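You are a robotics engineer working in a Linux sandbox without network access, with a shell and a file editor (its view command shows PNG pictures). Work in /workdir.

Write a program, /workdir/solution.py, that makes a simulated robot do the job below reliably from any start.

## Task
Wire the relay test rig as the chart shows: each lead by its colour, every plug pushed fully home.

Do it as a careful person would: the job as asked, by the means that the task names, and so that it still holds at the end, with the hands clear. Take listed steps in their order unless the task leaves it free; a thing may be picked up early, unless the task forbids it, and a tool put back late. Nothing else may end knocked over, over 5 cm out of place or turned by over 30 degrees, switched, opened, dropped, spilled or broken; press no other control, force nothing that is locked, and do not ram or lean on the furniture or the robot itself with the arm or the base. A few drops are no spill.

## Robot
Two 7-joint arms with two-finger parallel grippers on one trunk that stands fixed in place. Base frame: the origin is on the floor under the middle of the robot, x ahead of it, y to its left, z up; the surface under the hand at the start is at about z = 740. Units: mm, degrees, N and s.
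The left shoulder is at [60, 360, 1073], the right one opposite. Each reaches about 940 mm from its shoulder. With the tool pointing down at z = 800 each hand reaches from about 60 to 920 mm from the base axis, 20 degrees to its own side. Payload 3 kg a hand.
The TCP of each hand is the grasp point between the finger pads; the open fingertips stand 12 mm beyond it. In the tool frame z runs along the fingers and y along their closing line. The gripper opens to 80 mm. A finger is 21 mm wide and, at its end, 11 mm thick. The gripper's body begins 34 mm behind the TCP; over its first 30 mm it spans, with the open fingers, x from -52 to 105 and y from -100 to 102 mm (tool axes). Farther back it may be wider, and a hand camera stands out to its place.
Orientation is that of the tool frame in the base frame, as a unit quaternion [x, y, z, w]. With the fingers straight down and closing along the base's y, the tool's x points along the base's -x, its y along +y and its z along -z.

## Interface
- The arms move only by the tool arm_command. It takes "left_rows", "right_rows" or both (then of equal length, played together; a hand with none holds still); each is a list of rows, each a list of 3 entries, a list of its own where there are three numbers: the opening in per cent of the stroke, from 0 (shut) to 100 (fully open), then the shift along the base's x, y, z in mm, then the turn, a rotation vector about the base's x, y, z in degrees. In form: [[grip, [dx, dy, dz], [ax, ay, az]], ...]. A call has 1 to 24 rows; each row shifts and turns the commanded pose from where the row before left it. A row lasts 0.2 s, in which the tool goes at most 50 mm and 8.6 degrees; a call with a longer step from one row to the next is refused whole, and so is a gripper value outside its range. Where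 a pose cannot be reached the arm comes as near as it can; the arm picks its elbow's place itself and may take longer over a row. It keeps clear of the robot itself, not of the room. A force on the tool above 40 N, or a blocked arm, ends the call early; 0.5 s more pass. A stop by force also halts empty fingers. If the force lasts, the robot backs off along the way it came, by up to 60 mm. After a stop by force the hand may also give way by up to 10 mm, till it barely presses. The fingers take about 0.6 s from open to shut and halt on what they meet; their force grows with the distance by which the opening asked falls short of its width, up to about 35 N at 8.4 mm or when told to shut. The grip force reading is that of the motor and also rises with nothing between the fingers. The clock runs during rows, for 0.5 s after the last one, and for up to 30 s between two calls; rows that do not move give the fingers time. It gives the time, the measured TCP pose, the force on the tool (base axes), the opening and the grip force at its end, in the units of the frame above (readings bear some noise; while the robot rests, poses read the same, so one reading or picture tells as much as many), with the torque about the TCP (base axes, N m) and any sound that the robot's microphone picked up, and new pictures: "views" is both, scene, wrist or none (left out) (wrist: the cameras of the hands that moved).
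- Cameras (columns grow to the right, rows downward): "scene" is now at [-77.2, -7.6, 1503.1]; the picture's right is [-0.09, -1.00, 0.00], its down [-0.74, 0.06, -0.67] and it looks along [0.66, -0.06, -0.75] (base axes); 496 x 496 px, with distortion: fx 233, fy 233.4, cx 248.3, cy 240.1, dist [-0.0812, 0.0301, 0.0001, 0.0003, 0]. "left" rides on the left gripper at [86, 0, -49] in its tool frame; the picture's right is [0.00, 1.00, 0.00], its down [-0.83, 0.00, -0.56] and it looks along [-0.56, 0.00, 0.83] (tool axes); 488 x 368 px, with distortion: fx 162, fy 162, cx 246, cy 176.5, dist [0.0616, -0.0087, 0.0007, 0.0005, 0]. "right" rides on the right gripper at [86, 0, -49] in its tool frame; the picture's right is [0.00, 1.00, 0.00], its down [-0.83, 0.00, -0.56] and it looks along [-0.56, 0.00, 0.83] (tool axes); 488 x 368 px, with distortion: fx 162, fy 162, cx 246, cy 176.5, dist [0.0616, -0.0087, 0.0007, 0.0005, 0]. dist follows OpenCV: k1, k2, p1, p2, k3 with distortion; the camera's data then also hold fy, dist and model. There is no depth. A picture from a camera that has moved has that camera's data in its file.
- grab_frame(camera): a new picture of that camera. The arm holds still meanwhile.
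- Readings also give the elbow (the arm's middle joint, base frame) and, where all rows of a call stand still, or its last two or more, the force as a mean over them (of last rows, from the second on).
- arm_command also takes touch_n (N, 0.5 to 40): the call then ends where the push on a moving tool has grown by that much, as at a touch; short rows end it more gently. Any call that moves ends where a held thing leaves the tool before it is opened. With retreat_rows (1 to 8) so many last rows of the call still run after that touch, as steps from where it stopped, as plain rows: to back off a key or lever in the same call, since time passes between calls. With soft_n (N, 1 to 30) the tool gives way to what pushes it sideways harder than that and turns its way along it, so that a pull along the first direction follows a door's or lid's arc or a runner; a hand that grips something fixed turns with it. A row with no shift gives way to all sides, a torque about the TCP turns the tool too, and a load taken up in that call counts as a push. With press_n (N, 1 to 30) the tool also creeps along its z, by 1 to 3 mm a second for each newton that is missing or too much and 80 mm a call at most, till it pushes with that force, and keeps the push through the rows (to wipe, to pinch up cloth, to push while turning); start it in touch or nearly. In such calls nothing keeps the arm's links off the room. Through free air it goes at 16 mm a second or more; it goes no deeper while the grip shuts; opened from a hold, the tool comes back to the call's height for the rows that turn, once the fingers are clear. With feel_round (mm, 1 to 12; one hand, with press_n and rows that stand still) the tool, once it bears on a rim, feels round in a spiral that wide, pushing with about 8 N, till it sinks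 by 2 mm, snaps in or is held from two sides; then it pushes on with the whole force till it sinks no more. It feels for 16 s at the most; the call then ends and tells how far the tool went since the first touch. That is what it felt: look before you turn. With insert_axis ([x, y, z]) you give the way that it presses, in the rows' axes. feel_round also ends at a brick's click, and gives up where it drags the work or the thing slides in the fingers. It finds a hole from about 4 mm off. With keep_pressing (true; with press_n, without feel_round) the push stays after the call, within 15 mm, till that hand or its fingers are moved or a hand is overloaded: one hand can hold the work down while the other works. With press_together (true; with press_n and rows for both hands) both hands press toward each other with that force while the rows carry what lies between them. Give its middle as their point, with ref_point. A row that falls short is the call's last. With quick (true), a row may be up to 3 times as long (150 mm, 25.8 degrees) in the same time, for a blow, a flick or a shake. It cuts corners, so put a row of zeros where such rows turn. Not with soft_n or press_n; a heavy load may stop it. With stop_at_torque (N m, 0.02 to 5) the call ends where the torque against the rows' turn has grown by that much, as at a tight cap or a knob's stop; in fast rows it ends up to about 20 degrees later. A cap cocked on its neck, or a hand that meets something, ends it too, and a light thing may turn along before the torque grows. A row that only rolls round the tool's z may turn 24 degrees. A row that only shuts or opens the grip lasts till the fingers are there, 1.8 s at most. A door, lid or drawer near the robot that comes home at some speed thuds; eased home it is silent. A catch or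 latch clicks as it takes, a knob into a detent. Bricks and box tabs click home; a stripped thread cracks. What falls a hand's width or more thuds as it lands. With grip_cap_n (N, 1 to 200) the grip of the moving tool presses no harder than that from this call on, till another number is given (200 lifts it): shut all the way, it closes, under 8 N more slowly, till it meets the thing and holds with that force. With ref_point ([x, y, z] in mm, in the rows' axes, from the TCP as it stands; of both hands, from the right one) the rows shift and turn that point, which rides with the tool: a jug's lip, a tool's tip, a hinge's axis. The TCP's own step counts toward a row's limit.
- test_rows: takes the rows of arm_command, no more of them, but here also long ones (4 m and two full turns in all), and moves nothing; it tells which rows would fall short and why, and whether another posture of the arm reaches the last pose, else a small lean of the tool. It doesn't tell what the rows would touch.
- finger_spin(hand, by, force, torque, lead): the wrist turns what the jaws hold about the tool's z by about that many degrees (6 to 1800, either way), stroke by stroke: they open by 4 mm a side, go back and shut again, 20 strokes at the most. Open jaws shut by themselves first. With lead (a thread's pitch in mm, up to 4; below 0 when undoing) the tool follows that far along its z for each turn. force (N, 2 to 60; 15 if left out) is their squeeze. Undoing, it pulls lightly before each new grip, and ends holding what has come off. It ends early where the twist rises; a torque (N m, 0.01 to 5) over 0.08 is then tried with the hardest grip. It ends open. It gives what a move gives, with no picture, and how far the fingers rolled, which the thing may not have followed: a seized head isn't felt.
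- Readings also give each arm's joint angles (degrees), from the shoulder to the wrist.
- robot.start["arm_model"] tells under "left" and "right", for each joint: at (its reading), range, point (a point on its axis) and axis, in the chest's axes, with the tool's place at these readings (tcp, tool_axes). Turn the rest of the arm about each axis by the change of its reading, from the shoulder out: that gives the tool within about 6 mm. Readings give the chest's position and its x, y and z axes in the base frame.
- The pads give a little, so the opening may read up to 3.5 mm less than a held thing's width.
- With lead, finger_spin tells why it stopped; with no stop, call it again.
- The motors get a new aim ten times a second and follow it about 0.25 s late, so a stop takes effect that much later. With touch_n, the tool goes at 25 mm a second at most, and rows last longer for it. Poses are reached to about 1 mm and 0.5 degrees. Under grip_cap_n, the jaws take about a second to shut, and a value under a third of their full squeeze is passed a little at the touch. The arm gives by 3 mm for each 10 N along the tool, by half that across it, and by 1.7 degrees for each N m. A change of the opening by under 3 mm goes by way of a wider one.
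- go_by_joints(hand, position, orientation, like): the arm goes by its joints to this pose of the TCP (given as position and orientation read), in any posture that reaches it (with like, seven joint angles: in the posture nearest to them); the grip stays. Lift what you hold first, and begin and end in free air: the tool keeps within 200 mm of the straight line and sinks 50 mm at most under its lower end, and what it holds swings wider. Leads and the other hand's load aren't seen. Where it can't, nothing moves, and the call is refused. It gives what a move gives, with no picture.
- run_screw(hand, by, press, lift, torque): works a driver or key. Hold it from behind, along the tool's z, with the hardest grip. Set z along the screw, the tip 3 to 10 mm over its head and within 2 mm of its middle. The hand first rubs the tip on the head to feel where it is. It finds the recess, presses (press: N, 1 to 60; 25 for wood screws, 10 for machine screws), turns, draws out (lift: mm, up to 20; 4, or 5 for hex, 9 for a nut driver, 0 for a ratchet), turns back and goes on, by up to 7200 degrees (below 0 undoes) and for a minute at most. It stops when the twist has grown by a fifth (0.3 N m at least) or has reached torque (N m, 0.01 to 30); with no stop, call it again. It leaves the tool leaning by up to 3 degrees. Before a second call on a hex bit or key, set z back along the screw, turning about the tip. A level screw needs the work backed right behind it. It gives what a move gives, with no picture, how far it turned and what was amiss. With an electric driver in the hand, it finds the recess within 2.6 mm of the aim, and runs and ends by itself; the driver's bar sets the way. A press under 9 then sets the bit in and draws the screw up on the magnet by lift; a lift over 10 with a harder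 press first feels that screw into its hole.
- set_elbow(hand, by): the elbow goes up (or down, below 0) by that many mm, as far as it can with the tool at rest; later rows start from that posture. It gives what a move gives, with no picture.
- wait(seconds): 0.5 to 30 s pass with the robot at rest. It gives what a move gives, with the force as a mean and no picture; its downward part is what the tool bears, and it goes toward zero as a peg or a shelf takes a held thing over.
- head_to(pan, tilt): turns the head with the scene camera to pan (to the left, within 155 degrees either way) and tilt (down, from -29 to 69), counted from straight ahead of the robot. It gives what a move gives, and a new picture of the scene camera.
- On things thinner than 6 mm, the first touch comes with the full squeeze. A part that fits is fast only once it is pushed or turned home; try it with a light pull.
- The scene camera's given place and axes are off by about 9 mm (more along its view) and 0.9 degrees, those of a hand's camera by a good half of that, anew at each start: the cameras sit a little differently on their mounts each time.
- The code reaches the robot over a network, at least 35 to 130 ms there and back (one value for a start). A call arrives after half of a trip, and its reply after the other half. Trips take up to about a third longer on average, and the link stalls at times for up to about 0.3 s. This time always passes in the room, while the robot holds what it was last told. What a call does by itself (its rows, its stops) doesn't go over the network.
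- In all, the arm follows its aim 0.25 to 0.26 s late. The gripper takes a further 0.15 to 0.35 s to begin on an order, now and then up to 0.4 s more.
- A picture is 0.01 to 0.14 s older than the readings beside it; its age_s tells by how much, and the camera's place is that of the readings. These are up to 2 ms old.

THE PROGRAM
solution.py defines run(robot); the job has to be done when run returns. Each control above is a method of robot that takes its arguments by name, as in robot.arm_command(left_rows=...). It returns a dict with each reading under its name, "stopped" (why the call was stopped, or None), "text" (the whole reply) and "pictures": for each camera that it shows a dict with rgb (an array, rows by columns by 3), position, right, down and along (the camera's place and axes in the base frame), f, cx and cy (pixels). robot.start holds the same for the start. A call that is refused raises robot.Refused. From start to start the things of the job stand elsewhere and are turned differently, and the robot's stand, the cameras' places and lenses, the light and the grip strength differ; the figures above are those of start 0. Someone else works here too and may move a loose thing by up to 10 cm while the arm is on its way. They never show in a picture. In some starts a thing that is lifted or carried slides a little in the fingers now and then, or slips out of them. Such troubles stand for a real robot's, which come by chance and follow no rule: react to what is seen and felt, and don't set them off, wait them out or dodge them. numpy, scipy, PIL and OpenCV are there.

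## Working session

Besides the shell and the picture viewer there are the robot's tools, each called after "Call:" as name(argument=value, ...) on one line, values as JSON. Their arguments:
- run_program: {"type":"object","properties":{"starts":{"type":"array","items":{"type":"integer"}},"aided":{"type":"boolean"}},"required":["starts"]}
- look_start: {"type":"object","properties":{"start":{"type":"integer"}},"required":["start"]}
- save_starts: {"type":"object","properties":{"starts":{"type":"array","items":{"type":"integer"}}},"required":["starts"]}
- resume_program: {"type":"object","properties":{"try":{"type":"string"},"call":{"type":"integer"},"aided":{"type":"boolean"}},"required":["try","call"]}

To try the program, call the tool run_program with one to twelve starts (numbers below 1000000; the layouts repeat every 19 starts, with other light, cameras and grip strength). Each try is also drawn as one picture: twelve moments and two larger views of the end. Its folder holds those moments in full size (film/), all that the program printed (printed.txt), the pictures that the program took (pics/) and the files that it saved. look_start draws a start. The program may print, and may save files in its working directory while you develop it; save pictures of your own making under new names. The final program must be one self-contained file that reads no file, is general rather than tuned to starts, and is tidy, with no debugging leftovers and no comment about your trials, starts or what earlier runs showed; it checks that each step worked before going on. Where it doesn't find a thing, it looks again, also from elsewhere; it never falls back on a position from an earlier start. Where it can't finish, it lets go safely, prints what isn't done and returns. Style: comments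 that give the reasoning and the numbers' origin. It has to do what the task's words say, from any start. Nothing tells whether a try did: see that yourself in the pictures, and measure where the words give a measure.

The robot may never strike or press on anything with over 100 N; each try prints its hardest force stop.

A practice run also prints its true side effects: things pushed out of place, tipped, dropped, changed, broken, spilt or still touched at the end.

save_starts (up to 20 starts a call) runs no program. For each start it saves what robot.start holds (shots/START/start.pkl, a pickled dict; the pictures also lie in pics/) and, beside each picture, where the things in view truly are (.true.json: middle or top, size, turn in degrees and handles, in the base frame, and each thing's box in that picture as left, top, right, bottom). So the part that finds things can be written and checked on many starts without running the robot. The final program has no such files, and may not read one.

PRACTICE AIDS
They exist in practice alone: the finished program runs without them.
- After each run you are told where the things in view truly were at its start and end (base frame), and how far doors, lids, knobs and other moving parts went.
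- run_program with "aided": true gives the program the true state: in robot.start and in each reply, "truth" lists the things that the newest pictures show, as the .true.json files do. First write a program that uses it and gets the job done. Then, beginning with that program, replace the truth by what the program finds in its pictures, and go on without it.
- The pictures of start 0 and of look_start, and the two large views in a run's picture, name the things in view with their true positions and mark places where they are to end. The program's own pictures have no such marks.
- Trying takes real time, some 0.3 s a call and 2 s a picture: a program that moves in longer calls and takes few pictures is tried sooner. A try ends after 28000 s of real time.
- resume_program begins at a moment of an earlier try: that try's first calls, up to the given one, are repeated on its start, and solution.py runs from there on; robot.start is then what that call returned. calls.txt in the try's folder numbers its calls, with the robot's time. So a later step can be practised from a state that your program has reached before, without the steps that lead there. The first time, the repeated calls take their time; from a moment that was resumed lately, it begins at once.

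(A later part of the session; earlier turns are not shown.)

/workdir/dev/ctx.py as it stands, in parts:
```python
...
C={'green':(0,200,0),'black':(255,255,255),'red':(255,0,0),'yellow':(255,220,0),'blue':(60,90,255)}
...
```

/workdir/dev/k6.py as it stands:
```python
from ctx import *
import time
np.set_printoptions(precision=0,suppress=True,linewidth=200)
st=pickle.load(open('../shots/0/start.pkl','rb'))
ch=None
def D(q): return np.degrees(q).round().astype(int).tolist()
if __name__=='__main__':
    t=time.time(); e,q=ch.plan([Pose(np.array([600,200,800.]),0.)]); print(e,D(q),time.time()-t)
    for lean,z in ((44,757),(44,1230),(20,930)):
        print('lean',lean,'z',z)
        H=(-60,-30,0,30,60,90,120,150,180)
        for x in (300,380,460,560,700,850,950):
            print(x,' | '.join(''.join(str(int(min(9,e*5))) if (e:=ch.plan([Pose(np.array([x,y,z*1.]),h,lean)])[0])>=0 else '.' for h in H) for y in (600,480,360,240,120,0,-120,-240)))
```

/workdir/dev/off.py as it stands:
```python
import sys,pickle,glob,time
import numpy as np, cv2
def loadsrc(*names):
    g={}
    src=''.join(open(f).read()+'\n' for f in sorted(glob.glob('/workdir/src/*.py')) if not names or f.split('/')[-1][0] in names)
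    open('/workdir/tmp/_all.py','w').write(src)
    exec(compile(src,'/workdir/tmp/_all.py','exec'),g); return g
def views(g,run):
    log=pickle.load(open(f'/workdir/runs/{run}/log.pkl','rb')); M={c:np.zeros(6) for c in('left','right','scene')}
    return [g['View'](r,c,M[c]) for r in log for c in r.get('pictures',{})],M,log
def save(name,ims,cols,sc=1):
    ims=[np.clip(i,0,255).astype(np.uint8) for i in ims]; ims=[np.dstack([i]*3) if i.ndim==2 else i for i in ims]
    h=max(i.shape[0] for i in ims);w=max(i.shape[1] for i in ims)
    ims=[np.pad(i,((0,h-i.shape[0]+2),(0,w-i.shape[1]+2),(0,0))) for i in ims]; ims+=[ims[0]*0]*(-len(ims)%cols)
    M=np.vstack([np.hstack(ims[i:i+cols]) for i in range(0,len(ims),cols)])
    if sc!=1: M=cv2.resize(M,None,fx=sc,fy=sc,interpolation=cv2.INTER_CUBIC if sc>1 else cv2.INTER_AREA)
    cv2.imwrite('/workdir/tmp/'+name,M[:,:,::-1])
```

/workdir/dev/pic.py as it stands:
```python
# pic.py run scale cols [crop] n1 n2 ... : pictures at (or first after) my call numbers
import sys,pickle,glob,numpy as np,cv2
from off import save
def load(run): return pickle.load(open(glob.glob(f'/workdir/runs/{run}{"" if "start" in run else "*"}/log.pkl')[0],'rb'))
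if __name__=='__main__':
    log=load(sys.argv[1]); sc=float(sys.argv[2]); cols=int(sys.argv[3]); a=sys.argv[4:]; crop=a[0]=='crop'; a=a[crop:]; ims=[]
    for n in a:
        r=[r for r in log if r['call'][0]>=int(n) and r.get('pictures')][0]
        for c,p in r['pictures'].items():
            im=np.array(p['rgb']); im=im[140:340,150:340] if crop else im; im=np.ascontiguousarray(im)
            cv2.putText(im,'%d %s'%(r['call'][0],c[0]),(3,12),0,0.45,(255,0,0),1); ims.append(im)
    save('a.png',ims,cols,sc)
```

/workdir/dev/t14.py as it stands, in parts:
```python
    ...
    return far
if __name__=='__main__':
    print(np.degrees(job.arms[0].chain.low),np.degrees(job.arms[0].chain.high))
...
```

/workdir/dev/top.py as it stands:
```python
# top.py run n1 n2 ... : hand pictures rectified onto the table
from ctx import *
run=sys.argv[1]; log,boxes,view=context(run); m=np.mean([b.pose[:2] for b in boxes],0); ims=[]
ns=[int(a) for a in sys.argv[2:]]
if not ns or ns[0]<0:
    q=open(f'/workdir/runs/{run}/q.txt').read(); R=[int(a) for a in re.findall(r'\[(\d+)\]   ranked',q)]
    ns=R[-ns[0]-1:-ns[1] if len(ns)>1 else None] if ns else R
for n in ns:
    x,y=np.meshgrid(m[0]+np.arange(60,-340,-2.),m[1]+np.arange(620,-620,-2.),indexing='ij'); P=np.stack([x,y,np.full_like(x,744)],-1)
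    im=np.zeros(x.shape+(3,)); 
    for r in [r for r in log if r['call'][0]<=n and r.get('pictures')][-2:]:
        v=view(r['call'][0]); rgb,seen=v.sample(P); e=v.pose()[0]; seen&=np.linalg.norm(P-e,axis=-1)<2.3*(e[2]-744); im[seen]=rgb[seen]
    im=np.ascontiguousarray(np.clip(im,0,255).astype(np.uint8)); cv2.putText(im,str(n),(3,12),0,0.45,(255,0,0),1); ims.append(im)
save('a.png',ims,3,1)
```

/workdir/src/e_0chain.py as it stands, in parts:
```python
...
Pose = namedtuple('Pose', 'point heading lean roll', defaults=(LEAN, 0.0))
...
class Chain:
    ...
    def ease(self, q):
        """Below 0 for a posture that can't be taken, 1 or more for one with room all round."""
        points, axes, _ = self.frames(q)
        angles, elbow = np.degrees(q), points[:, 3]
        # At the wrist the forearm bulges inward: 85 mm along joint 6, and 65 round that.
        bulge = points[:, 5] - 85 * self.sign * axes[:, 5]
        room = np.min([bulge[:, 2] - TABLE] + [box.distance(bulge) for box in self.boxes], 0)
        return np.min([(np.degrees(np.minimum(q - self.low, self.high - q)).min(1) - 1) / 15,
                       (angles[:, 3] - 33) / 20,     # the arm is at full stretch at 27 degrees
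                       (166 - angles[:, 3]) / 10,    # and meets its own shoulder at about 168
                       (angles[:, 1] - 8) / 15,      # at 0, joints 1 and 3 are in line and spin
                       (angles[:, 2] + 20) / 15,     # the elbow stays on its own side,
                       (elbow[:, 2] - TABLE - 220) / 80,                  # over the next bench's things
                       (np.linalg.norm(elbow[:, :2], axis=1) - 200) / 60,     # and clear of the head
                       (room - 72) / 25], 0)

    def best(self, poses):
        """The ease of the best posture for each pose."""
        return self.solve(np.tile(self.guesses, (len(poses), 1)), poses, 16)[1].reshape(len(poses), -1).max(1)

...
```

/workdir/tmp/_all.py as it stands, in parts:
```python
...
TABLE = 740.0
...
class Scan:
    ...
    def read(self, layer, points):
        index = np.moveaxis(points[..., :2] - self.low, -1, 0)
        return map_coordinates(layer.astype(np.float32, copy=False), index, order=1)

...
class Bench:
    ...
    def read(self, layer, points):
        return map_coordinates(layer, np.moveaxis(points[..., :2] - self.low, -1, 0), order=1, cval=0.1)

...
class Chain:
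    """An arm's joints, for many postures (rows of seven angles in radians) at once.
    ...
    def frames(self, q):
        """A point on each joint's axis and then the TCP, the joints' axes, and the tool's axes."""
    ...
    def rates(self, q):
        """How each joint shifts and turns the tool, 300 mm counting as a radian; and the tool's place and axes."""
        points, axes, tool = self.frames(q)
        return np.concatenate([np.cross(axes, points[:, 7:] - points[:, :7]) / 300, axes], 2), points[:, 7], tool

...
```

View /workdir/tmp/a.png

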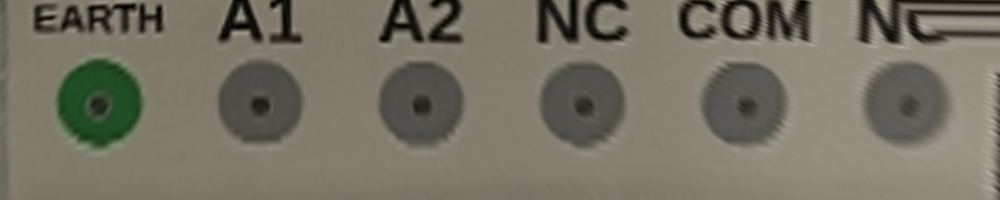

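```bash
cd /workdir/dev; cat > t18.py <<'EOF'
from ctx import *
import pickle
Chain.best=lambda s,p: np.zeros(len(p))
np.set_printoptions(precision=0,suppress=True,linewidth=200)
data=[]
for s in (0,8,10,14,16,18):
    st=pickle.load(open(f'../shots/{s}/start.pkl','rb')); log=load(f'025_start{s}')
    for a,b in zip(log,log[1:]):
        n,name,k=b['call']
        if name!='arm_command' or b['stopped'] or 'out of reach' in b['text'] or 'press_n' in k: continue
        side='left' if 'left_rows' in k else 'right'; rows=k[side+'_rows']
        if sum(np.linalg.norm(r[1]) for r in rows)<60: continue
        data.append((s,n,side,np.radians(a[side+'_joint angles']),np.radians(b[side+'_joint angles']),np.array([r[1] for r in rows]),np.array([r[2] for r in rows])))
pickle.dump(data,open('../tmp/moves.pkl','wb')); print(len(data))
EOF
python3 t18.py; cat > t19.py <<'EOF'
from ctx import *
Chain.best=lambda s,p: np.zeros(len(p))
np.set_printoptions(precision=0,suppress=True,linewidth=200)
data=pickle.load(open('../tmp/moves.pkl','rb'))
st=pickle.load(open('../shots/0/start.pkl','rb')); C={s:Chain(st,s) for s in ('left','right')}
def predict(ch,q,shifts,twists,L=300,W=np.ones(7),pull=None,damp=2e-4,sub=1):
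    q=q[None].copy(); _,goal,axes=ch.rates(q)
    for s,t in zip(np.repeat(shifts/sub,sub,0),np.repeat(twists/sub,sub,0)):
        goal=goal+s; axes=Rotation.from_rotvec(t,degrees=True).as_matrix()@axes
        for it in range(3):
            r,p,tool=ch.rates(q); miss=np.c_[(goal-p)/300,Rotation.from_matrix(axes@tool.transpose(0,2,1)).as_rotvec()]
            J=r[0].T; Ji=(W[:,None]*J.T)@np.linalg.inv((J*W)@J.T+damp*np.eye(6)); d=Ji@miss[0]
            if pull is not None and it==0: d+=(np.eye(7)-Ji@J)@pull(q[0])
            q=np.clip(q+d,ch.low,ch.high)
    return q[0]
if __name__=='__main__':
    E=[]
    for d in data[::2]:
        q=predict(C[d[2]],d[3],d[5],d[6]); E.append(np.degrees(np.abs(q-d[4]).max()))
    E=np.array(E); print(np.percentile(E,[50,75,90,95,99]))
    for i in np.argsort(-E)[:60:4]:
        d=data[::2][i]; print(d[:3],len(d[5]),np.degrees(d[3]),np.degrees(d[4]),np.degrees(predict(C[d[2]],d[3],d[5],d[6])))
EOF
python3 t19.py
```

```text
2016
[ 1.  1.  4.  7. 38.]
(0, 939, 'left') 4 [-86.   6.  63. 168. -32.  10. -94.] [ -34.  -36.   22.  167.   17.   48. -129.] [-158.   42.  138.  165.  -33.   54.  -92.]
(10, 773, 'left') 5 [-105.   24.  110.  161.  -80.   68.  -31.] [-110.  -29.  119.  158.  -65.   21.  -24.] [-59.  28.  60. 156. -94.  66. -15.]
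(0, 815, 'left') 4 [-72.  69.  99. 159. -96. 104. -36.] [-108.   24.  110.  161.  -85.   65.  -34.] [ -94.   67.   96.  161. -103.  106.  -36.]
(10, 955, 'left') 2 [-72.  72.  98. 159. -91. 114. -22.] [-92.  34. 104. 161. -77.  81. -23.] [-83.  71.  96. 160. -92. 116. -20.]
(18, 1160, 'left') 4 [-89.  69. 104. 160. -89.  92. -48.] [-75.  21. 109. 160. -85.  63. -34.] [-64.  56.  97. 161. -99.  95. -35.]
(0, 1367, 'left') 2 [-76.  68.  98. 158. -88. 111. -20.] [-97.  34. 104. 161. -79.  81. -24.] [-88.  67.  96. 159. -91. 112. -21.]
(0, 1408, 'left') 5 [-128.   44.  105.  164.  -61.   50.  -62.] [-68.  14.  45. 163. -56.  12. -63.] [-97.  32.  68. 160. -79.  30. -49.]
(10, 1230, 'left') 3 [-63.  61.  99. 158. -88. 102. -26.] [-81.  34. 105. 161. -76.  82. -22.] [-74.  60.  98. 161. -87. 105. -19.]
(0, 905, 'left') 14 [-102.   46.  108.  164.  -65.   56.  -54.] [-138.   39.  110.  166.  -56.   45.  -91.] [-131.   57.  101.  165.  -70.   61.  -83.]
(16, 309, 'right') 3 [-15.  -7.  63. 162. -71.  40. -33.] [ 25. -28.  27. 165. -46.  45. -61.] [ 10. -33.  43. 166. -35.  39. -69.]
(10, 1099, 'left') 3 [-68.  44. 102. 159. -82.  86. -27.] [-83.  31. 106. 162. -76.  79. -23.] [-77.  43. 101. 161. -80.  90. -21.]
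(8, 227, 'right') 3 [-73.  55. 102. 161. -77.  99. -15.] [-86.  43. 102. 161. -73.  92. -14.] [-83.  54. 100. 161. -77. 102. -11.]
(8, 98, 'left') 16 [ -44.   70.   58.   76. -106.   39. -111.] [-96.  28.  93. 146. -71.  37. -98.] [ -98.   21.   94.  147.  -65.   31. -101.]
(10, 67, 'left') 23 [-125.   83.  125.  142.  -99.   88. -113.] [ -87.   80.   88.  106. -119.   59. -119.] [ -87.   87.   92.  107. -123.   64. -122.]
(16, 117, 'left') 22 [-111.   80.  121.  145. -103.   92. -101.] [ -76.   81.   84.  105. -123.   61. -111.] [ -76.   87.   88.  106. -127.   65. -114.]
```

```bash
cd /workdir/dev; cat > t20.py <<'EOF'
from t19 import *
R=[]
for d in data:
    if max(d[3][3],d[4][3])<np.radians(148): continue
    ch=C[d[2]]; q=predict(ch,d[3],d[5],d[6]); e=np.degrees(np.abs(q-d[4]).max())
    qq=q if q[3]>d[3][3] else d[3]
    P,A,_=ch.frames(qq[None]); W=P[0,5]; b=W-85*ch.sign*A[0,5]
    R.append((e,*np.degrees(qq),*(W*(1,ch.sign,1)),*(b*(1,ch.sign,1)),*(P[0,6]*(1,ch.sign,1))))
R=np.array(R)
for j2lo,j2hi in ((-50,15),(15,40),(40,60),(60,100)):
    print('j2',j2lo,j2hi,end=': ')
    for lo in range(148,170,3):
        m=(R[:,4]>=lo)&(R[:,4]<lo+3)&(R[:,2]>=j2lo)&(R[:,2]<j2hi); print('%d:%d/%d'%(lo,(R[m,0]>5).sum(),m.sum()),end=' ')
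    print()
m=(R[:,2]>40)&(R[:,4]>155)
X=R[m]; X=X[np.argsort(X[:,8])]
for r in X[::3]: print(r)
EOF
python3 t20.py
```

```text
j2 -50 15: 148:0/0 151:0/0 154:0/0 157:0/0 160:0/3 163:0/8 166:4/4 169:2/2 
j2 15 40: 148:0/16 151:0/40 154:0/86 157:0/95 160:19/39 163:17/58 166:5/8 169:0/0 
j2 40 60: 148:1/14 151:0/21 154:0/59 157:2/57 160:28/47 163:14/29 166:1/1 169:0/0 
j2 60 100: 148:0/43 151:0/37 154:2/107 157:10/228 160:14/16 163:0/0 166:0/0 169:0/0 
[   7.  -67.   40.  126.  163.  -76.   91.  -35.  210.  146. 1156.  143.  182. 1118.  270.  127. 1032.]
[   5.  -67.   41.  125.  163.  -76.   92.  -34.  212.  145. 1157.  144.  180. 1120.  271.  128. 1033.]
[   1.  -41.   50.   96.  159.  -88.  100.  -22.  233.  118. 1089.  166.  164. 1065.  275.  109.  957.]
[   1.  -38.   62.   92.  155. -105.   98.  -41.  251.  107. 1085.  191.  154. 1046.  295.   61.  962.]
[   4.  -74.   40.  125.  160.  -71.   88.  -35.  253.  164. 1168.  177.  182. 1134.  306.  148. 1040.]
[   5.  -86.   42.  129.  164.  -74.   84.  -40.  257.  198. 1165.  182.  212. 1127.  317.  180. 1041.]
[   0.  -60.   74.  125.  156.  -88.  115.  -58.  258.  187. 1246.  190.  201. 1196.  329.  142. 1136.]
[   2.  -87.   41.  130.  164.  -74.   83.  -41.  258.  198. 1165.  184.  211. 1126.  319.  179. 1041.]
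[   1.  -57.   77.  119.  158.  -96.  113.  -61.  259.  178. 1212.  194.  197. 1161.  328.  124. 1105.]
[   1.  -56.   76.  118.  157.  -96.  113.  -60.  260.  175. 1213.  194.  194. 1162.  328.  121. 1105.]
[   1.  -40.   66.   80.  157. -128.   89.  -54.  266.  138. 1020.  215.  187.  973.  305.   69.  907.]
[   0. -140.   55.   96.  157.  -69.   60.  -88.  275.  580. 1097.  256.  497. 1098.  360.  560.  990.]
[   0.  -51.   56.  100.  156.  -86.   96.  -30.  280.  141. 1120.  205.  171. 1093.  315.  114.  988.]
[   4.  -98.   40.  130.  164.  -80.   77.  -48.  281.  237. 1161.  209.  244. 1117.  351.  215. 1043.]
[   4. -103.   42.  132.  165.  -71.   85.  -39.  284.  253. 1167.  208.  246. 1130.  345.  253. 1043.]
[   3. -104.   42.  133.  165.  -71.   84.  -39.  285.  256. 1167.  209.  248. 1130.  347.  256. 1043.]
[   0. -137.   51.   98.  159.  -67.   57.  -70.  286.  555. 1097.  262.  474. 1097.  371.  530.  990.]
[   2. -137.   50.   98.  159.  -67.   56.  -64.  287.  551. 1096.  262.  470. 1096.  371.  524.  989.]
[   0. -133.   84.   95.  157.  -83.   86.  -58.  291.  561. 1097.  256.  484. 1097.  371.  524.  990.]
[   1.  -53.   61.   96.  157. -100.   96.  -41.  295.  159. 1100.  224.  189. 1064.  342.  120.  975.]
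[   1.  -75.   81.  127.  155.  -95.  113.  -73.  297.  263. 1261.  235.  253. 1204.  390.  221. 1166.]
[   0.  -75.   80.  127.  156.  -95.  112.  -73.  298.  264. 1260.  235.  254. 1203.  390.  221. 1166.]
[   5. -143.   40.  137.  166.  -68.   84.  -38.  299.  400. 1166.  242.  348. 1130.  346.  437. 1041.]
[   2.  -52.   60.   95.  155.  -98.   95.  -39.  300.  154. 1098.  228.  184. 1064.  344.  117.  972.]
[   1. -121.   50.  140.  159.  -84.   75.  -73.  304.  324. 1241.  249.  305. 1179.  410.  310. 1152.]
[   0.  -57.   61.   97.  157.  -96.   98.  -35.  305.  174. 1102.  231.  199. 1070.  351.  147.  974.]
[   1.  -69.   66.  106.  160.  -84.   83.  -56.  306.  215. 1142.  225.  223. 1117.  335.  147. 1024.]
[   1.  -69.   67.  106.  160.  -85.   85.  -56.  307.  215. 1141.  226.  224. 1117.  335.  147. 1024.]
[   0.  -68.   70.  105.  160.  -86.   87.  -56.  307.  215. 1141.  226.  224. 1117.  335.  147. 1024.]
[  28. -128.   44.  105.  164.  -61.   50.  -62.  307.  464. 1099.  262.  392. 1098.  382.  418.  992.]
[   0.  -68.   69.  105.  160.  -86.   87.  -56.  308.  215. 1141.  227.  224. 1117.  336.  147. 1023.]
[  36.  -67.   60.   96.  161.  -97.  101.  -31.  308.  220. 1090.  231.  237. 1060.  356.  209.  960.]
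[  23. -126.   40.  107.  165.  -59.   46.  -65.  308.  439. 1096.  260.  369. 1096.  380.  389.  989.]
[   1.  -68.   70.  105.  159.  -86.   87.  -56.  308.  216. 1141.  227.  224. 1117.  336.  148. 1024.]
[   1.  -68.   70.  105.  159.  -85.   87.  -56.  308.  215. 1141.  227.  223. 1118.  336.  147. 1024.]
[   1.  -68.   69.  105.  159.  -86.   87.  -56.  308.  215. 1141.  227.  223. 1117.  337.  147. 1024.]
[   4.  -68.   70.  105.  159.  -86.   87.  -56.  309.  216. 1141.  227.  224. 1117.  337.  148. 1024.]
[   1.  -88.   72.  128.  155.  -91.  102.  -75.  309.  292. 1259.  248.  276. 1202.  406.  258. 1167.]
[   0.  -68.   70.  105.  159.  -85.   87.  -56.  309.  215. 1141.  228.  223. 1117.  337.  148. 1024.]
[   1.  -68.   70.  105.  159.  -85.   87.  -56.  309.  215. 1142.  228.  223. 1118.  337.  147. 1025.]
[   1.  -68.   70.  105.  159.  -85.   87.  -56.  309.  215. 1142.  228.  223. 1118.  337.  147. 1024.]
[   0.  -68.   70.  105.  159.  -85.   87.  -56.  309.  215. 1142.  228.  223. 1118.  337.  147. 1025.]
[  14. -124.   58.  101.  163.  -70.   62.  -56.  310.  470. 1101.  258.  402. 1100.  380.  417.  994.]
[   5. -111.   42.  129.  163.  -70.   88.  -36.  312.  298. 1168.  238.  274. 1133.  367.  312. 1042.]
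[   2. -111.   42.  129.  163.  -70.   87.  -36.  312.  299. 1169.  238.  274. 1134.  367.  313. 1042.]
[   2. -110.   41.  129.  163.  -71.   88.  -36.  313.  296. 1167.  239.  273. 1132.  368.  311. 1041.]
[   1.  -62.   43.  101.  156.  -80.   85.  -27.  313.  178. 1112.  233.  193. 1087.  350.  159.  980.]
[   3. -111.   41.  129.  163.  -70.   87.  -36.  313.  299. 1167.  240.  275. 1133.  368.  313. 1041.]
[   1. -116.   43.  138.  159.  -71.   84.  -53.  315.  292. 1215.  248.  269. 1168.  393.  297. 1100.]
[  22.  -95.   55.  123.  160.  -82.   97.  -48.  316.  277. 1195.  244.  266. 1151.  388.  273. 1077.]
[   1.  -97.   56.  125.  159.  -80.   98.  -48.  317.  286. 1206.  246.  270. 1162.  390.  285. 1089.]
[   4. -134.   41.  125.  162.  -87.   73.  -52.  319.  422. 1157.  259.  384. 1110.  395.  443. 1043.]
[   0.  -59.   62.   97.  156.  -93.  100.  -33.  320.  185. 1107.  242.  203. 1079.  362.  161.  977.]
[  56.  -86.   40.  105.  162.  -69.   90.  -12.  322.  271. 1100.  240.  253. 1088.  339.  283.  963.]
[  12.  -77.   43.  101.  161.  -80.   90.  -21.  323.  246. 1097.  240.  246. 1076.  357.  252.  963.]
[   1. -114.   41.  128.  162.  -70.   88.  -36.  323.  320. 1169.  252.  289. 1134.  376.  339. 1042.]
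[  58.  -85.   41.  104.  162.  -70.   91.  -11.  324.  271. 1099.  242.  253. 1087.  341.  284.  962.]
[  12. -112.   45.  121.  162.  -87.   81.  -49.  325.  339. 1158.  255.  320. 1113.  400.  341. 1041.]
[   1.  -99.   50.  123.  159.  -96.   63.  -78.  327.  288. 1189.  264.  287. 1132.  411.  225. 1100.]
[   1.  -76.   43.  110.  156.  -65.   70.  -37.  328.  210. 1148.  246.  201. 1131.  360.  157. 1024.]
[   3. -115.   41.  125.  161.  -75.   85.  -41.  329.  331. 1166.  259.  303. 1128.  390.  348. 1042.]
[   1.  -65.   75.   98.  157.  -90.  115.  -22.  330.  218. 1113.  248.  224. 1093.  362.  208.  978.]
[   0.  -63.   77.   97.  156.  -81.  121.   -5.  331.  210. 1111.  246.  215. 1106.  339.  211.  973.]
[   0.  -66.   73.   98.  157.  -89.  113.  -21.  331.  219. 1112.  249.  224. 1093.  362.  209.  977.]
[   1.  -65.   72.   98.  157.  -89.  113.  -22.  333.  217. 1112.  251.  222. 1093.  364.  208.  978.]
[   0. -116.   79.   84.  157.  -91.   77.  -48.  334.  493. 1041.  278.  429. 1041.  401.  435.  935.]
[  11.  -83.   54.  100.  161.  -77.  102.  -11.  335.  282. 1099.  252.  267. 1088.  352.  295.  963.]
[   1.  -79.   74.  104.  159.  -90.   87.  -67.  336.  272. 1136.  255.  264. 1109.  380.  204. 1024.]
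[   0. -117.   79.   95.  158.  -82.   82.  -57.  336.  486. 1096.  280.  421. 1096.  403.  428.  990.]
[  15.  -95.   41.  102.  162.  -83.   86.  -24.  337.  326. 1094.  258.  306. 1070.  374.  340.  961.]
[  54. -108.   85.   95.  161. -103.  127.  -28.  338.  427. 1094.  273.  380. 1066.  373.  455.  963.]
[  31. -111.   57.   97.  161.  -95.   99.  -30.  339.  426. 1093.  271.  386. 1063.  381.  453.  963.]
[  31. -110.   59.   97.  161.  -96.  100.  -30.  340.  428. 1091.  272.  387. 1061.  382.  453.  962.]
[  38.  -84.   71.   96.  161.  -92.  116.  -20.  340.  301. 1095.  259.  287. 1075.  372.  312.  961.]
[   1.  -74.   64.   98.  158.  -90.  104.  -26.  341.  250. 1109.  259.  249. 1086.  380.  242.  977.]
[   0.  -74.   65.   98.  158.  -90.  105.  -27.  341.  252. 1109.  260.  250. 1085.  381.  244.  977.]
[   1.  -79.   71.  105.  158.  -85.   92.  -47.  341.  270. 1142.  260.  260. 1120.  382.  217. 1021.]
[   1.  -62.   41.   78.  158. -126.   64.  -47.  342.  256. 1025.  283.  299.  982.  391.  205.  906.]
[  40.  -82.   73.   96.  160.  -92.  118.  -19.  342.  297. 1096.  261.  284. 1077.  373.  310.  962.]
[   0.  -95.   44.  113.  159.  -70.   67.  -50.  343.  293. 1145.  265.  267. 1123.  393.  245. 1025.]
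[   0.  -94.   82.  104.  160.  -91.   99.  -55.  343.  356. 1142.  268.  324. 1117.  400.  311. 1024.]
[  33.  -93.   57.   97.  161.  -94.   99.  -29.  343.  337. 1092.  265.  319. 1063.  389.  349.  961.]
[   0.  -94.   83.  104.  160.  -91.  100.  -55.  344.  357. 1141.  269.  325. 1117.  401.  311. 1023.]
[   0.  -96.   68.  107.  160.  -84.   87.  -53.  344.  342. 1144.  268.  313. 1121.  399.  296. 1026.]
[   1.  -77.   43.   96.  158.  -93.   85.  -32.  345.  263. 1088.  266.  269. 1056.  397.  260.  959.]
[   1.  -90.   52.  109.  158.  -75.   74.  -47.  345.  294. 1144.  265.  272. 1122.  392.  244. 1023.]
[   1.  -71.   59.   86.  158. -133.   56.  -81.  345.  264. 1049.  290.  291.  991.  387.  164.  963.]
[   0.  -94.   82.  104.  160.  -90.   99.  -54.  345.  355. 1142.  270.  323. 1118.  402.  309. 1024.]
[   0.  -95.   81.  105.  160.  -89.   98.  -55.  345.  357. 1144.  271.  325. 1120.  403.  312. 1026.]
[   1.  -94.   83.  104.  160.  -90.  100.  -55.  346.  355. 1143.  271.  323. 1119.  402.  309. 1025.]
[   2.  -78.   43.   96.  158.  -93.   85.  -32.  346.  265. 1089.  267.  270. 1057.  398.  261.  961.]
[   1.  -73.   49.   99.  156.  -93.   82.  -42.  346.  238. 1108.  269.  246. 1073.  399.  210.  983.]
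[   1.  -94.   82.  104.  160.  -90.  100.  -55.  346.  356. 1143.  271.  324. 1119.  403.  311. 1025.]
[   0.  -95.   80.  104.  160.  -90.   97.  -55.  347.  356. 1142.  272.  324. 1118.  403.  311. 1024.]
[   1.  -93.   72.  105.  159.  -86.   91.  -52.  347.  339. 1143.  270.  311. 1120.  400.  293. 1024.]
[   0.  -92.   79.  104.  159.  -89.   97.  -52.  347.  341. 1143.  270.  313. 1120.  400.  294. 1024.]
[   1.  -92.   79.  104.  159.  -89.   97.  -52.  347.  343. 1143.  270.  314. 1120.  401.  296. 1024.]
[   1.  -94.   81.  104.  159.  -90.   98.  -55.  347.  355. 1141.  272.  323. 1117.  404.  309. 1024.]
[   1.  -89.   56.  108.  158.  -77.   78.  -47.  347.  294. 1145.  268.  273. 1124.  393.  245. 1024.]
[   1.  -94.   82.  104.  159.  -90.  100.  -54.  347.  354. 1142.  272.  322. 1119.  404.  309. 1024.]
[   1.  -88.   57.  107.  158.  -77.   79.  -47.  347.  296. 1144.  268.  274. 1123.  393.  246. 1022.]
[   1.  -88.   58.  108.  158.  -77.   80.  -46.  348.  293. 1146.  268.  272. 1125.  392.  244. 1024.]
[   0.  -95.   67.  106.  159.  -83.   86.  -53.  348.  340. 1143.  271.  310. 1120.  402.  293. 1025.]
[   1.  -93.   77.  104.  159.  -88.   95.  -53.  348.  345. 1141.  272.  315. 1117.  402.  298. 1022.]
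[   0.  -91.   81.  104.  159.  -89.   99.  -52.  348.  342. 1144.  271.  313. 1121.  401.  295. 1024.]
[   0.  -83.   73.  105.  158.  -84.   94.  -44.  348.  295. 1145.  268.  277. 1125.  390.  244. 1023.]
[   0.  -91.   79.  104.  159.  -88.   97.  -52.  348.  341. 1144.  271.  312. 1121.  401.  293. 1025.]
[   1.  -84.   73.  105.  158.  -84.   93.  -45.  348.  297. 1144.  268.  279. 1124.  391.  247. 1023.]
[   0.  -91.   82.  104.  159.  -90.  100.  -52.  348.  342. 1142.  272.  313. 1119.  402.  296. 1023.]
[   1.  -93.   74.  105.  159.  -86.   93.  -52.  348.  340. 1143.  272.  311. 1121.  401.  293. 1024.]
[   1.  -93.   76.  105.  159.  -87.   94.  -53.  349.  344. 1143.  272.  314. 1120.  403.  297. 1025.]
[   1.  -93.   74.  105.  159.  -86.   92.  -52.  349.  340. 1143.  272.  311. 1120.  402.  293. 1024.]
[   0.  -94.   70.  105.  159.  -85.   88.  -53.  349.  340. 1142.  272.  311. 1118.  402.  293. 1023.]
[   1.  -91.   80.  105.  159.  -89.   98.  -52.  349.  341. 1145.  272.  312. 1121.  402.  294. 1026.]
[   0.  -96.   64.  106.  159.  -82.   82.  -53.  349.  340. 1141.  273.  311. 1118.  403.  294. 1022.]
[   0.  -84.   73.  105.  158.  -84.   94.  -45.  349.  297. 1147.  269.  278. 1126.  392.  246. 1025.]
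[   0.  -93.   74.  105.  159.  -86.   92.  -52.  349.  340. 1143.  272.  311. 1120.  402.  293. 1023.]
[   0.  -91.   81.  104.  159.  -89.   99.  -52.  349.  341. 1143.  272.  312. 1120.  402.  294. 1023.]
[   1.  -93.   72.  105.  159.  -86.   91.  -52.  349.  339. 1143.  272.  311. 1120.  402.  292. 1024.]
[   1.  -91.   79.  104.  159.  -88.   97.  -52.  349.  340. 1142.  272.  311. 1119.  402.  292. 1023.]
[   1.  -92.   80.  105.  159.  -88.   98.  -52.  349.  343. 1145.  273.  314. 1122.  403.  296. 1026.]
[   1.  -92.   77.  104.  159.  -88.   95.  -53.  349.  343. 1140.  273.  314. 1117.  403.  297. 1022.]
[  0. -66.  80.  75. 155. -99.  75.  34. 349. 251. 994. 264. 249. 994. 351. 163. 887.]
[   1.  -84.   73.  105.  158.  -84.   94.  -45.  349.  297. 1146.  269.  278. 1125.  393.  247. 1025.]
[   0.  -94.   70.  105.  159.  -85.   88.  -53.  350.  341. 1141.  273.  312. 1118.  403.  294. 1022.]
[   1.  -91.   81.  105.  159.  -89.   99.  -53.  350.  343. 1146.  273.  314. 1122.  404.  296. 1027.]
[   1.  -94.   68.  105.  159.  -85.   87.  -53.  350.  343. 1141.  274.  313. 1117.  404.  296. 1022.]
[   0.  -97.   71.  106.  159.  -85.   89.  -56.  350.  355. 1145.  275.  323. 1121.  407.  310. 1027.]
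[   0.  -80.   75.  104.  157.  -85.   97.  -42.  350.  283. 1146.  269.  268. 1126.  389.  232. 1023.]
[   1.  -95.   73.  105.  159.  -87.   91.  -55.  350.  351. 1141.  275.  320. 1117.  407.  306. 1023.]
[   1.  -83.   73.  105.  157.  -84.   95.  -44.  350.  294. 1147.  270.  277. 1126.  392.  244. 1025.]
[   0.  -79.   75.  104.  157.  -85.   97.  -42.  350.  280. 1147.  269.  266. 1126.  390.  230. 1024.]
[   1.  -83.   73.  105.  157.  -84.   94.  -44.  351.  293. 1148.  270.  276. 1127.  393.  243. 1026.]
[   0.  -83.   73.  105.  157.  -84.   94.  -45.  351.  296. 1145.  270.  277. 1125.  393.  246. 1023.]
[   1.  -83.   73.  104.  157.  -84.   94.  -44.  351.  295. 1144.  270.  277. 1124.  392.  245. 1022.]
[   0.  -80.   75.  104.  157.  -84.   96.  -42.  351.  283. 1145.  270.  268. 1126.  390.  232. 1022.]
[   1.  -81.   81.  104.  157.  -88.  102.  -44.  351.  295. 1145.  270.  278. 1125.  393.  245. 1023.]
[   1. -114.   82.   94.  155.  -83.   84.  -71.  351.  487. 1097.  295.  423. 1097.  418.  428.  990.]
[   0.  -83.   75.  105.  157.  -85.   96.  -45.  351.  297. 1147.  271.  278. 1126.  394.  246. 1025.]
[   1.  -81.   82.  104.  157.  -88.  102.  -44.  352.  297. 1145.  271.  279. 1125.  394.  247. 1023.]
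[   0.  -81.   82.  104.  157.  -88.  103.  -44.  352.  296. 1146.  271.  278. 1126.  393.  245. 1024.]
[   1.  -92.   74.  105.  158.  -87.   93.  -52.  352.  340. 1142.  275.  312. 1119.  406.  294. 1023.]
[   1.  -95.   72.  105.  158.  -86.   91.  -52.  352.  354. 1143.  277.  321. 1120.  407.  310. 1024.]
[   1.  -95.   73.  105.  158.  -86.   92.  -51.  352.  352. 1143.  277.  320. 1120.  408.  308. 1024.]
[   0.  -83.   72.  104.  157.  -84.   94.  -45.  353.  295. 1145.  272.  277. 1125.  395.  245. 1023.]
[   1.  -82.   74.  105.  157.  -85.   96.  -44.  353.  292. 1147.  273.  275. 1126.  396.  244. 1025.]
[   1.  -80.   82.  104.  157.  -88.  103.  -44.  353.  296. 1146.  273.  278. 1126.  395.  245. 1024.]
[   0.  -78.   79.  104.  156.  -87.  101.  -42.  354.  282. 1146.  272.  267. 1126.  393.  232. 1023.]
[   1.  -74.   51.   95.  156.  -90.   95.  -27.  354.  255. 1091.  274.  255. 1065.  398.  259.  960.]
[   1.  -82.   75.  104.  157.  -86.   97.  -44.  355.  294. 1146.  275.  276. 1125.  399.  246. 1024.]
[   1.  -81.   75.  105.  156.  -85.   98.  -44.  355.  291. 1149.  275.  273. 1128.  398.  243. 1026.]
[   1.  -83.   70.  105.  156.  -84.   93.  -45.  356.  293. 1147.  276.  275. 1125.  399.  245. 1024.]
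[   1.  -83.   70.  105.  156.  -83.   92.  -45.  356.  294. 1148.  276.  275. 1126.  400.  246. 1025.]
[   1.  -82.   73.  104.  156.  -85.   95.  -45.  356.  293. 1147.  276.  275. 1125.  400.  246. 1024.]
[   1.  -83.   68.  105.  156.  -82.   90.  -45.  357.  292. 1150.  277.  273. 1129.  401.  244. 1028.]
[   1. -103.   53.  106.  157.  -81.   69.  -64.  359.  371. 1137.  288.  333. 1111.  425.  326. 1024.]
[   1. -114.   42.  111.  156.  -68.   68.  -44.  360.  403. 1146.  298.  349. 1125.  421.  380. 1023.]
[   1.  -71.   53.   90.  155. -116.   76.  -56.  360.  257. 1072.  294.  277. 1023.  428.  209.  961.]
[   0. -101.   81.   95.  158.  -82.   84.  -67.  361.  407. 1096.  290.  360. 1096.  409.  333.  989.]
[   0. -106.   67.  105.  156.  -79.   90.  -38.  361.  408. 1149.  294.  359. 1131.  415.  379. 1024.]
[   1. -100.   62.  104.  157.  -85.   78.  -64.  362.  373. 1136.  290.  336. 1110.  426.  327. 1022.]
[   0. -104.   70.  105.  156.  -81.   93.  -37.  362.  407. 1148.  295.  359. 1131.  416.  379. 1024.]
[   1. -106.   63.  106.  156.  -78.   87.  -39.  363.  409. 1148.  297.  359. 1130.  418.  380. 1024.]
[   1. -104.   70.  105.  156.  -81.   93.  -37.  363.  408. 1148.  295.  360. 1130.  416.  379. 1024.]
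[   0.  -82.   79.   84.  157.  -91.   77.  -57.  364.  318. 1042.  282.  295. 1042.  387.  233.  935.]
[   1. -107.   47.  109.  156.  -68.   73.  -38.  365.  377. 1147.  297.  328. 1129.  419.  348. 1023.]
[   1. -106.   48.  109.  156.  -69.   74.  -37.  365.  377. 1148.  297.  328. 1130.  419.  347. 1024.]
[   1.  -98.   72.  103.  156.  -89.   87.  -63.  369.  379. 1139.  297.  341. 1114.  433.  336. 1025.]
[   1.  -99.   77.   95.  156.  -81.   81.  -48.  371.  403. 1097.  300.  357. 1097.  419.  331.  990.]
[   1.  -88.   64.   87.  156. -129.   70.  -75.  372.  353. 1058.  309.  353. 1001.  456.  294.  965.]
[   1.  -82.   56.   85.  155.  -23.   52.   79.  375.  335. 1050.  346.  281. 1108.  392.  229.  962.]
```

```bash
cd /workdir/dev; ./q 025_start14 417 440 'hidden|ranked' | head -24; ./q 025_start14 744 744 'hidden|ranked' | cut -c1-90 | awk '{print $2,$3,$4,$5}' | uniq -c; ./q 025_start18 130 230 'hidden|ranked'| head -40; ./q 025_start10 343 411 | head -20; python3 top.py 025_start14 417
```

```text
[417] seat black supply 1 -0.5
[417] IN True ('true', [742.0, 256.0, 792.0], ([ 62.8, -1.1, -99.9]), 90)
[417] way plug red [-10. -10.] None
[417] way plug blue [2.9 2.9] (([662.7, -89.1, 835. ]), 6.9, 44.0)
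[417] 460 GRIP plug blue [ 581.1 -471.1 746. ] -138 right 0 44 jig 5
[422] sighted [(([ 579.5, -472.9, 746. ]), -140, 1.2)] 0.7
[425] sighted [(([ 580.2, -472.5, 746. ]), -140, 1.2)] 1.0
[425] way plug blue [-0.7 -0.7] None
[425] SETBACK
[440] way plug red [-10. -10.] None
[440] way fetch red [10.] (([603.3, 468.7, 756.7]), -105.0, 44.0)
[440] 679 GRIP fetch red [561.7 467.6 746. ] -109 left 0 44 jig 1
      2 way plug red [-10.
      2 way plug yellow [-10.
      1 way fetch yellow [10.]
      1 720 GRIP fetch yellow
[130] way stow green [-10. -10. -10. -10. -10. -10. -10. -10.] None
[130] way stow green [-10. -10. -10. -10. -10. -10. -10. -10.] None
[130] way stow green [-0.9 -0.9 -0.9 -0.9 -0.9 -0.9 -0.9 -0.9] None
[130] way fetch yellow [10.] (([374.9, -62. , 756.7]), -35.0, 44.0)
[130] 59 GRIP fetch yellow [463.1 -59.3 746. ] -111 right -70 44 jig 4
[138] sighted [(([460.5, -65.2, 746. ]), -111, 1.2)] 1.5
[141] sighted [(([459.2, -65.3, 746. ]), -110, 1.2)] 1.5
[141] way fetch yellow [10.] (([374.9, -62. , 756.7]), -35.0, 44.0)
[144] down [ 0.1 -0.5 9. ] [ 0.1 -0.4 0.6]
[144] SETBACK
[160] way stow green [-10. -10. -10. -10. -10. -10. -10. -10.] None
[160] way stow green [-10. -10. -10. -10. -10. -10. -10. -10.] None
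[160] way stow green [-3.4 -3.4 -3.4 -3.4 -3.4 -3.4 -3.4 -3.4] None
[160] way fetch yellow [ -0.7 -0.7 -0.7 -10. -0.7 -10. -0.7 -10. -0.1] None
[160] way fetch green [7.5] (([ 371.3, -277.4, 756.7]), -75.0, 44.0)
[160] 259 GRIP fetch green [ 397.6 -306.3 746. ] -90 left 0 44 jig 0
[170] sighted [(([ 397.1, -305.8, 746. ]), -90, 1.2)] 2.3
[173] sighted [(([ 397. , -305.2, 746. ]), -90, 1.2)] 2.4
[173] way fetch green [7.5] (([ 371.3, -277.4, 756.7]), -75.0, 44.0)
[176] down [-0.3 -0.9 0.7] [ 0.5 -0.6 0.5]
[177] shut 12.9 34.3 [0.1 0.2 0. ] [ 0.9 -0.7 0.5]
[180] carried True [ 14.2 60.8 48.4 98.9 -117.2 12.5 -111.4] 12.9
[199] way stow green [-10. -10. -10. -10. -10. -10. -10. -10.] None
[199] way stow green [-10. -10. -10. -10. -10. -10. -10. -10.] None
[199] way stow green [-10. -10. -10. -10. -10. -10. -10. -10.] None
[199] way fetch yellow [ -4. -0.7 -0.7 -10. -3.8 -10. -0.7 -10. -0.2] None
[199] way fetch yellow [10.] (([385.4, -11.9, 756.7]), -19.9, 44.0)
[199] 368 GRIP fetch yellow [464.6 -61.6 746. ] -103 left -70 44 jig 4
[202] sighted [(([461.6, -66.8, 746. ]), -102, 1.2)] 2.3
[205] sighted [(([460. , -67.1, 746. ]), -102, 1.2)] 2.5
[205] way fetch yellow [10.] (([ 385.4, -111.9, 756.7]), -19.9, 44.0)
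[210] down [ 0.2 -0.4 0.5] [ 0.4 -0.3 2.4]
[211] ! arm_command stopped in row 2 (left hand): the force on the tool passed its limit at 40 N (the readings are from after the []
[211] shut 2.8 34.0 [ 0.3 -2.2 5.4] [-0.5 -3.6 11.3]
[212] SETBACK
[230] way stow green [-10. -10. -10. -10. -10. -10. -10. -10.] None
[230] way stow green [-10. -10. -10. -10. -10. -10. -10. -10.] None
[230] way stow green [-10. -10. -10. -10. -10. -10. -10. -10.] None
[230] way fetch yellow [10.] (([428.4, -99.7, 756.7]), 10.0, 44.0)
[230] 321 GRIP fetch yellow [ 480.4 -103.2 746. ] -62 right -70 44 jig 4
[343] way plug black [7.2] (([504.1, 102. , 835. ]), -0.6, 44.0)
[343] 568 GRIP plug black [ 439.8 -104. 746. ] -86 left 0 44 jig 2
[349] way plug black [7.2] (([504.1, 102. , 835. ]), -0.6, 44.0)
[353] down [ 0.2 -0.3 -0.3] [-0.4 0.4 0.3]
[354] shut 12.8 34.4 [0.4 1.2 0.7] [ 0.2 -0.3 -0.3]
[366] carried True [ -38.9 43.3 67.7 142.6 -127.5 54.7 -55.6] 11.4
[367] held 30.5 11.4 ('true', [525.0, 104.0, 826.0], ([29.8, -0.1, -8.8]), 101)
[367] resight jig 6 [-0.4 0.3 -0.1] [0.2 0.1 0. 0.1 0.1 0.3]
[367] stance Stance(lean=44.0, roll=0.0, room=14.3)
[372] before [0. 0.3 0. ] [-0.3 -0.4 -0.8] ('true', [577.0, 102.0, 793.0], ([29.7, 0.2, -8.9]), 101) [608.8 101. 792. ]
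[373] touch 0.7 [0. 0.1 0.3]
[374] felt 5.4 [-0.1 -5. -2. ] 
[375] pushed 5.5 [-10.5 0.4 1.7] [-0.2 -1.5 -0.2] 
[376] pushed 5.5 [-8.8 -1.2 0.5] [ 0.2 -0.6 -0.4] 
[377] pushed 5.8 [-10.9 1.2 -0.8] [-0.1 -1.1 -0.1] 
[378] pushed 6.1 [-8.9 -2. -1.6] [ 0.3 -0.4 -0.6] 
[379] pushed 6.6 [-8.8 -0.5 -0.1] [ 0. -0.7 -0.6] 
[380] pushed 7.4 [-7.1 -0.8 0.1] [-0.1 -0.1 0. ] 
[381] pushed 7.9 [-8.4 1. -1.7] [ 0.3 0. -0.1] 
[385] way fetch black [10.] (([490.8, 106.2, 756.7]), -7.1e-15, 44.0)
```

```bash
cd /workdir && python3 - <<'EOF'
p='src/e_0chain.py'; s=open(p).read()
old=s[s.index("        return np.min([(np.degrees(np.minimum(q - self.low"):s.index("    def best(self")]
new='''        # With the upper arm upright or tipped inward, joints 1 and 3 may spin: possible, but a last resort.
        outward = np.maximum(np.minimum(angles[:, 1] - 8, angles[:, 2] + 20) / 15, 0.1)
        return np.min([outward, (np.degrees(np.minimum(q - self.low, self.high - q)).min(1) - 1) / 15,
                       (angles[:, 3] - 33) / 20,     # the arm is at full stretch at 27 degrees
                       (161 - angles[:, 3]) / 8,     # and from 160 on it shies from its own shoulder
                       (elbow[:, 2] - TABLE - 220) / 80,                      # the elbow stays over the next bench's things
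                       (np.linalg.norm(elbow[:, :2], axis=1) - 200) / 60,     # and clear of the head
                       (room - 72) / 25], 0)

'''
s=s.replace(old,new)
open(p,'w').write(s)
EOF
cd dev; cat > t16.py <<'EOF'
from k6 import *
Chain.best_=Chain.best
Chain.best=lambda s,p: np.zeros(len(p))
ch=Chain(st,'left'); Chain.best=Chain.best_
f=lambda P:''.join('.' if x<0 else str(int(min(9,x*10))) for x in ch.best(P))
T=range(-15,166,15); print(list(T))
for lean in (44.,50.,20.,0.):
  for z in (757,792,835,890,1070,1230) if lean==44 else (757,835,930):
    print(lean,z,' '.join('%d:'%r+f([Pose(np.array([60.+r,360,z]),t*1.,lean) for t in T]) for r in (260,290,320,350,380,410,440,470)))
print('x 880..1040 step 20 at y=560')
for lean in (44.,55.,65.,75.):
    print(lean,*['z%d '%z+' '.join(f([Pose(np.array([x,560.,z]),h,lean) for x in range(880,1041,20)]) for h in (0.,20.)) for z in (775,790,805)],sep=' | ')
EOF
timeout 550 python3 t16.py
```

```text
[-15, 0, 15, 30, 45, 60, 75, 90, 105, 120, 135, 150, 165]
44.0 757 260:.......289999 290:......1799999 320:.....06999999 350:1...169999999 380:1.34799999999 410:3.49999999999 440:4069999999999 470:5279999999999
44.0 792 260:........59999 290:.......499999 320:......3999999 350:0....28999999 380:4011389999999 410:7277999999999 440:7499999999999 470:9699999999999
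44.0 835 260:........39999 290:.......199999 320:.......799999 350:......5999999 380:200.049999999 410:7465699999999 440:9899999999999 470:9999999999999
44.0 890 260:........39999 290:.......089999 320:.......699999 350:......2999999 380:3.0..18999999 410:4411379999999 440:9976899999999 470:9999999999999
44.0 1070 260:......1999999 290:......5999999 320:......8999999 350:.....39999999 380:.....89999999 410:....599999999 440:3236999999999 470:9999999999999
44.0 1230 260:....259999999 290:0032479999999 320:3366799999999 350:6799999999999 380:9999999999999 410:9999999999999 440:9999999999999 470:9999999999999
50.0 757 260:.......599999 290:......3999999 320:.....18999999 350:....169999999 380:..12699999999 410:..28999999999 440:..39999999999 470:..49999999999
50.0 835 260:........79999 290:.......499999 320:......0999999 350:......6999999 380:0...059999999 410:5033599999999 440:7278999999999 470:8499999999999
50.0 930 260:........79999 290:.......499999 320:.......899999 350:......3999999 380:0.0..09999999 410:2011069999999 440:8733699999999 470:9999999999999
20.0 757 260:..........134 290:40.....025799 320:9521124689999 350:9986679999999 380:9999999999999 410:9999999999999 440:9999999999999 470:9999999999999
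20.0 835 260:............0 290:.........0457 320:3......037999 350:530..02699999 380:5754469999999 410:9999999999999 440:9999999999999 470:9999999999999
20.0 930 260:..........022 290:.........3688 320:.......159999 350:......2799999 380:....159999999 410:4345899999999 440:9999999999999 470:9999999999999
0.0 757 260:1............ 290:100....000000 320:5555555555555 350:9999999999999 380:9999999999999 410:9999999999999 440:9999999999999 470:9999999999999
0.0 835 260:............. 290:............. 320:............. 350:4444444444444 380:9999999999999 410:9999999999999 440:9999999999999 470:9999999999999
0.0 930 260:............. 290:............. 320:............. 350:5555555555555 380:9999999999999 410:9999999999999 440:9999999999999 470:9999999999999
x 880..1040 step 20 at y=560
44.0 | z775 962...... 983...... | z790 984...... 995...... | z805 995...... 996......
55.0 | z775 ......... 71....... | z790 .22...... 972...... | z805 584...... 995......
65.0 | z775 ......... 46....... | z790 ......... 58....... | z805 ......... 693......
75.0 | z775 ......... ......... | z790 ......... ......... | z805 ......... .........
```

```bash
cd /workdir/dev; cat top.py; python3 top.py 025_start14 227; cp ../tmp/a.png ../tmp/b.png; python3 top.py 025_start0 362; python3 -c "
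import cv2,numpy as np
a,b=cv2.imread('../tmp/a.png'),cv2.imread('../tmp/b.png'); print(a.shape,b.shape); cv2.imwrite('../tmp/c.png',np.vstack([b,a]))"
```

```text
# top.py run n1 n2 ... : hand pictures rectified onto the table
from ctx import *
run=sys.argv[1]; log,boxes,view=context(run); m=np.mean([b.pose[:2] for b in boxes],0); ims=[]
ns=[int(a) for a in sys.argv[2:]]
if not ns or ns[0]<0:
    q=open(f'/workdir/runs/{run}/q.txt').read(); R=[int(a) for a in re.findall(r'\[(\d+)\]   ranked',q)]
    ns=R[-ns[0]-1:-ns[1] if len(ns)>1 else None] if ns else R
for n in ns:
    x,y=np.meshgrid(m[0]+np.arange(60,-340,-2.),m[1]+np.arange(620,-620,-2.),indexing='ij'); P=np.stack([x,y,np.full_like(x,744)],-1)
    im=np.zeros(x.shape+(3,)); 
    for r in [r for r in log if r['call'][0]<=n and r.get('pictures')][-2:]:
        v=view(r['call'][0]); rgb,seen=v.sample(P); e=v.pose()[0]; seen&=np.linalg.norm(P-e,axis=-1)<2.3*(e[2]-744); im[seen]=rgb[seen]
    im=np.ascontiguousarray(np.clip(im,0,255).astype(np.uint8)); cv2.putText(im,str(n),(3,12),0,0.45,(255,0,0),1); ims.append(im)
save('a.png',ims,3,1)
(202, 1866, 3) (202, 1866, 3)
```

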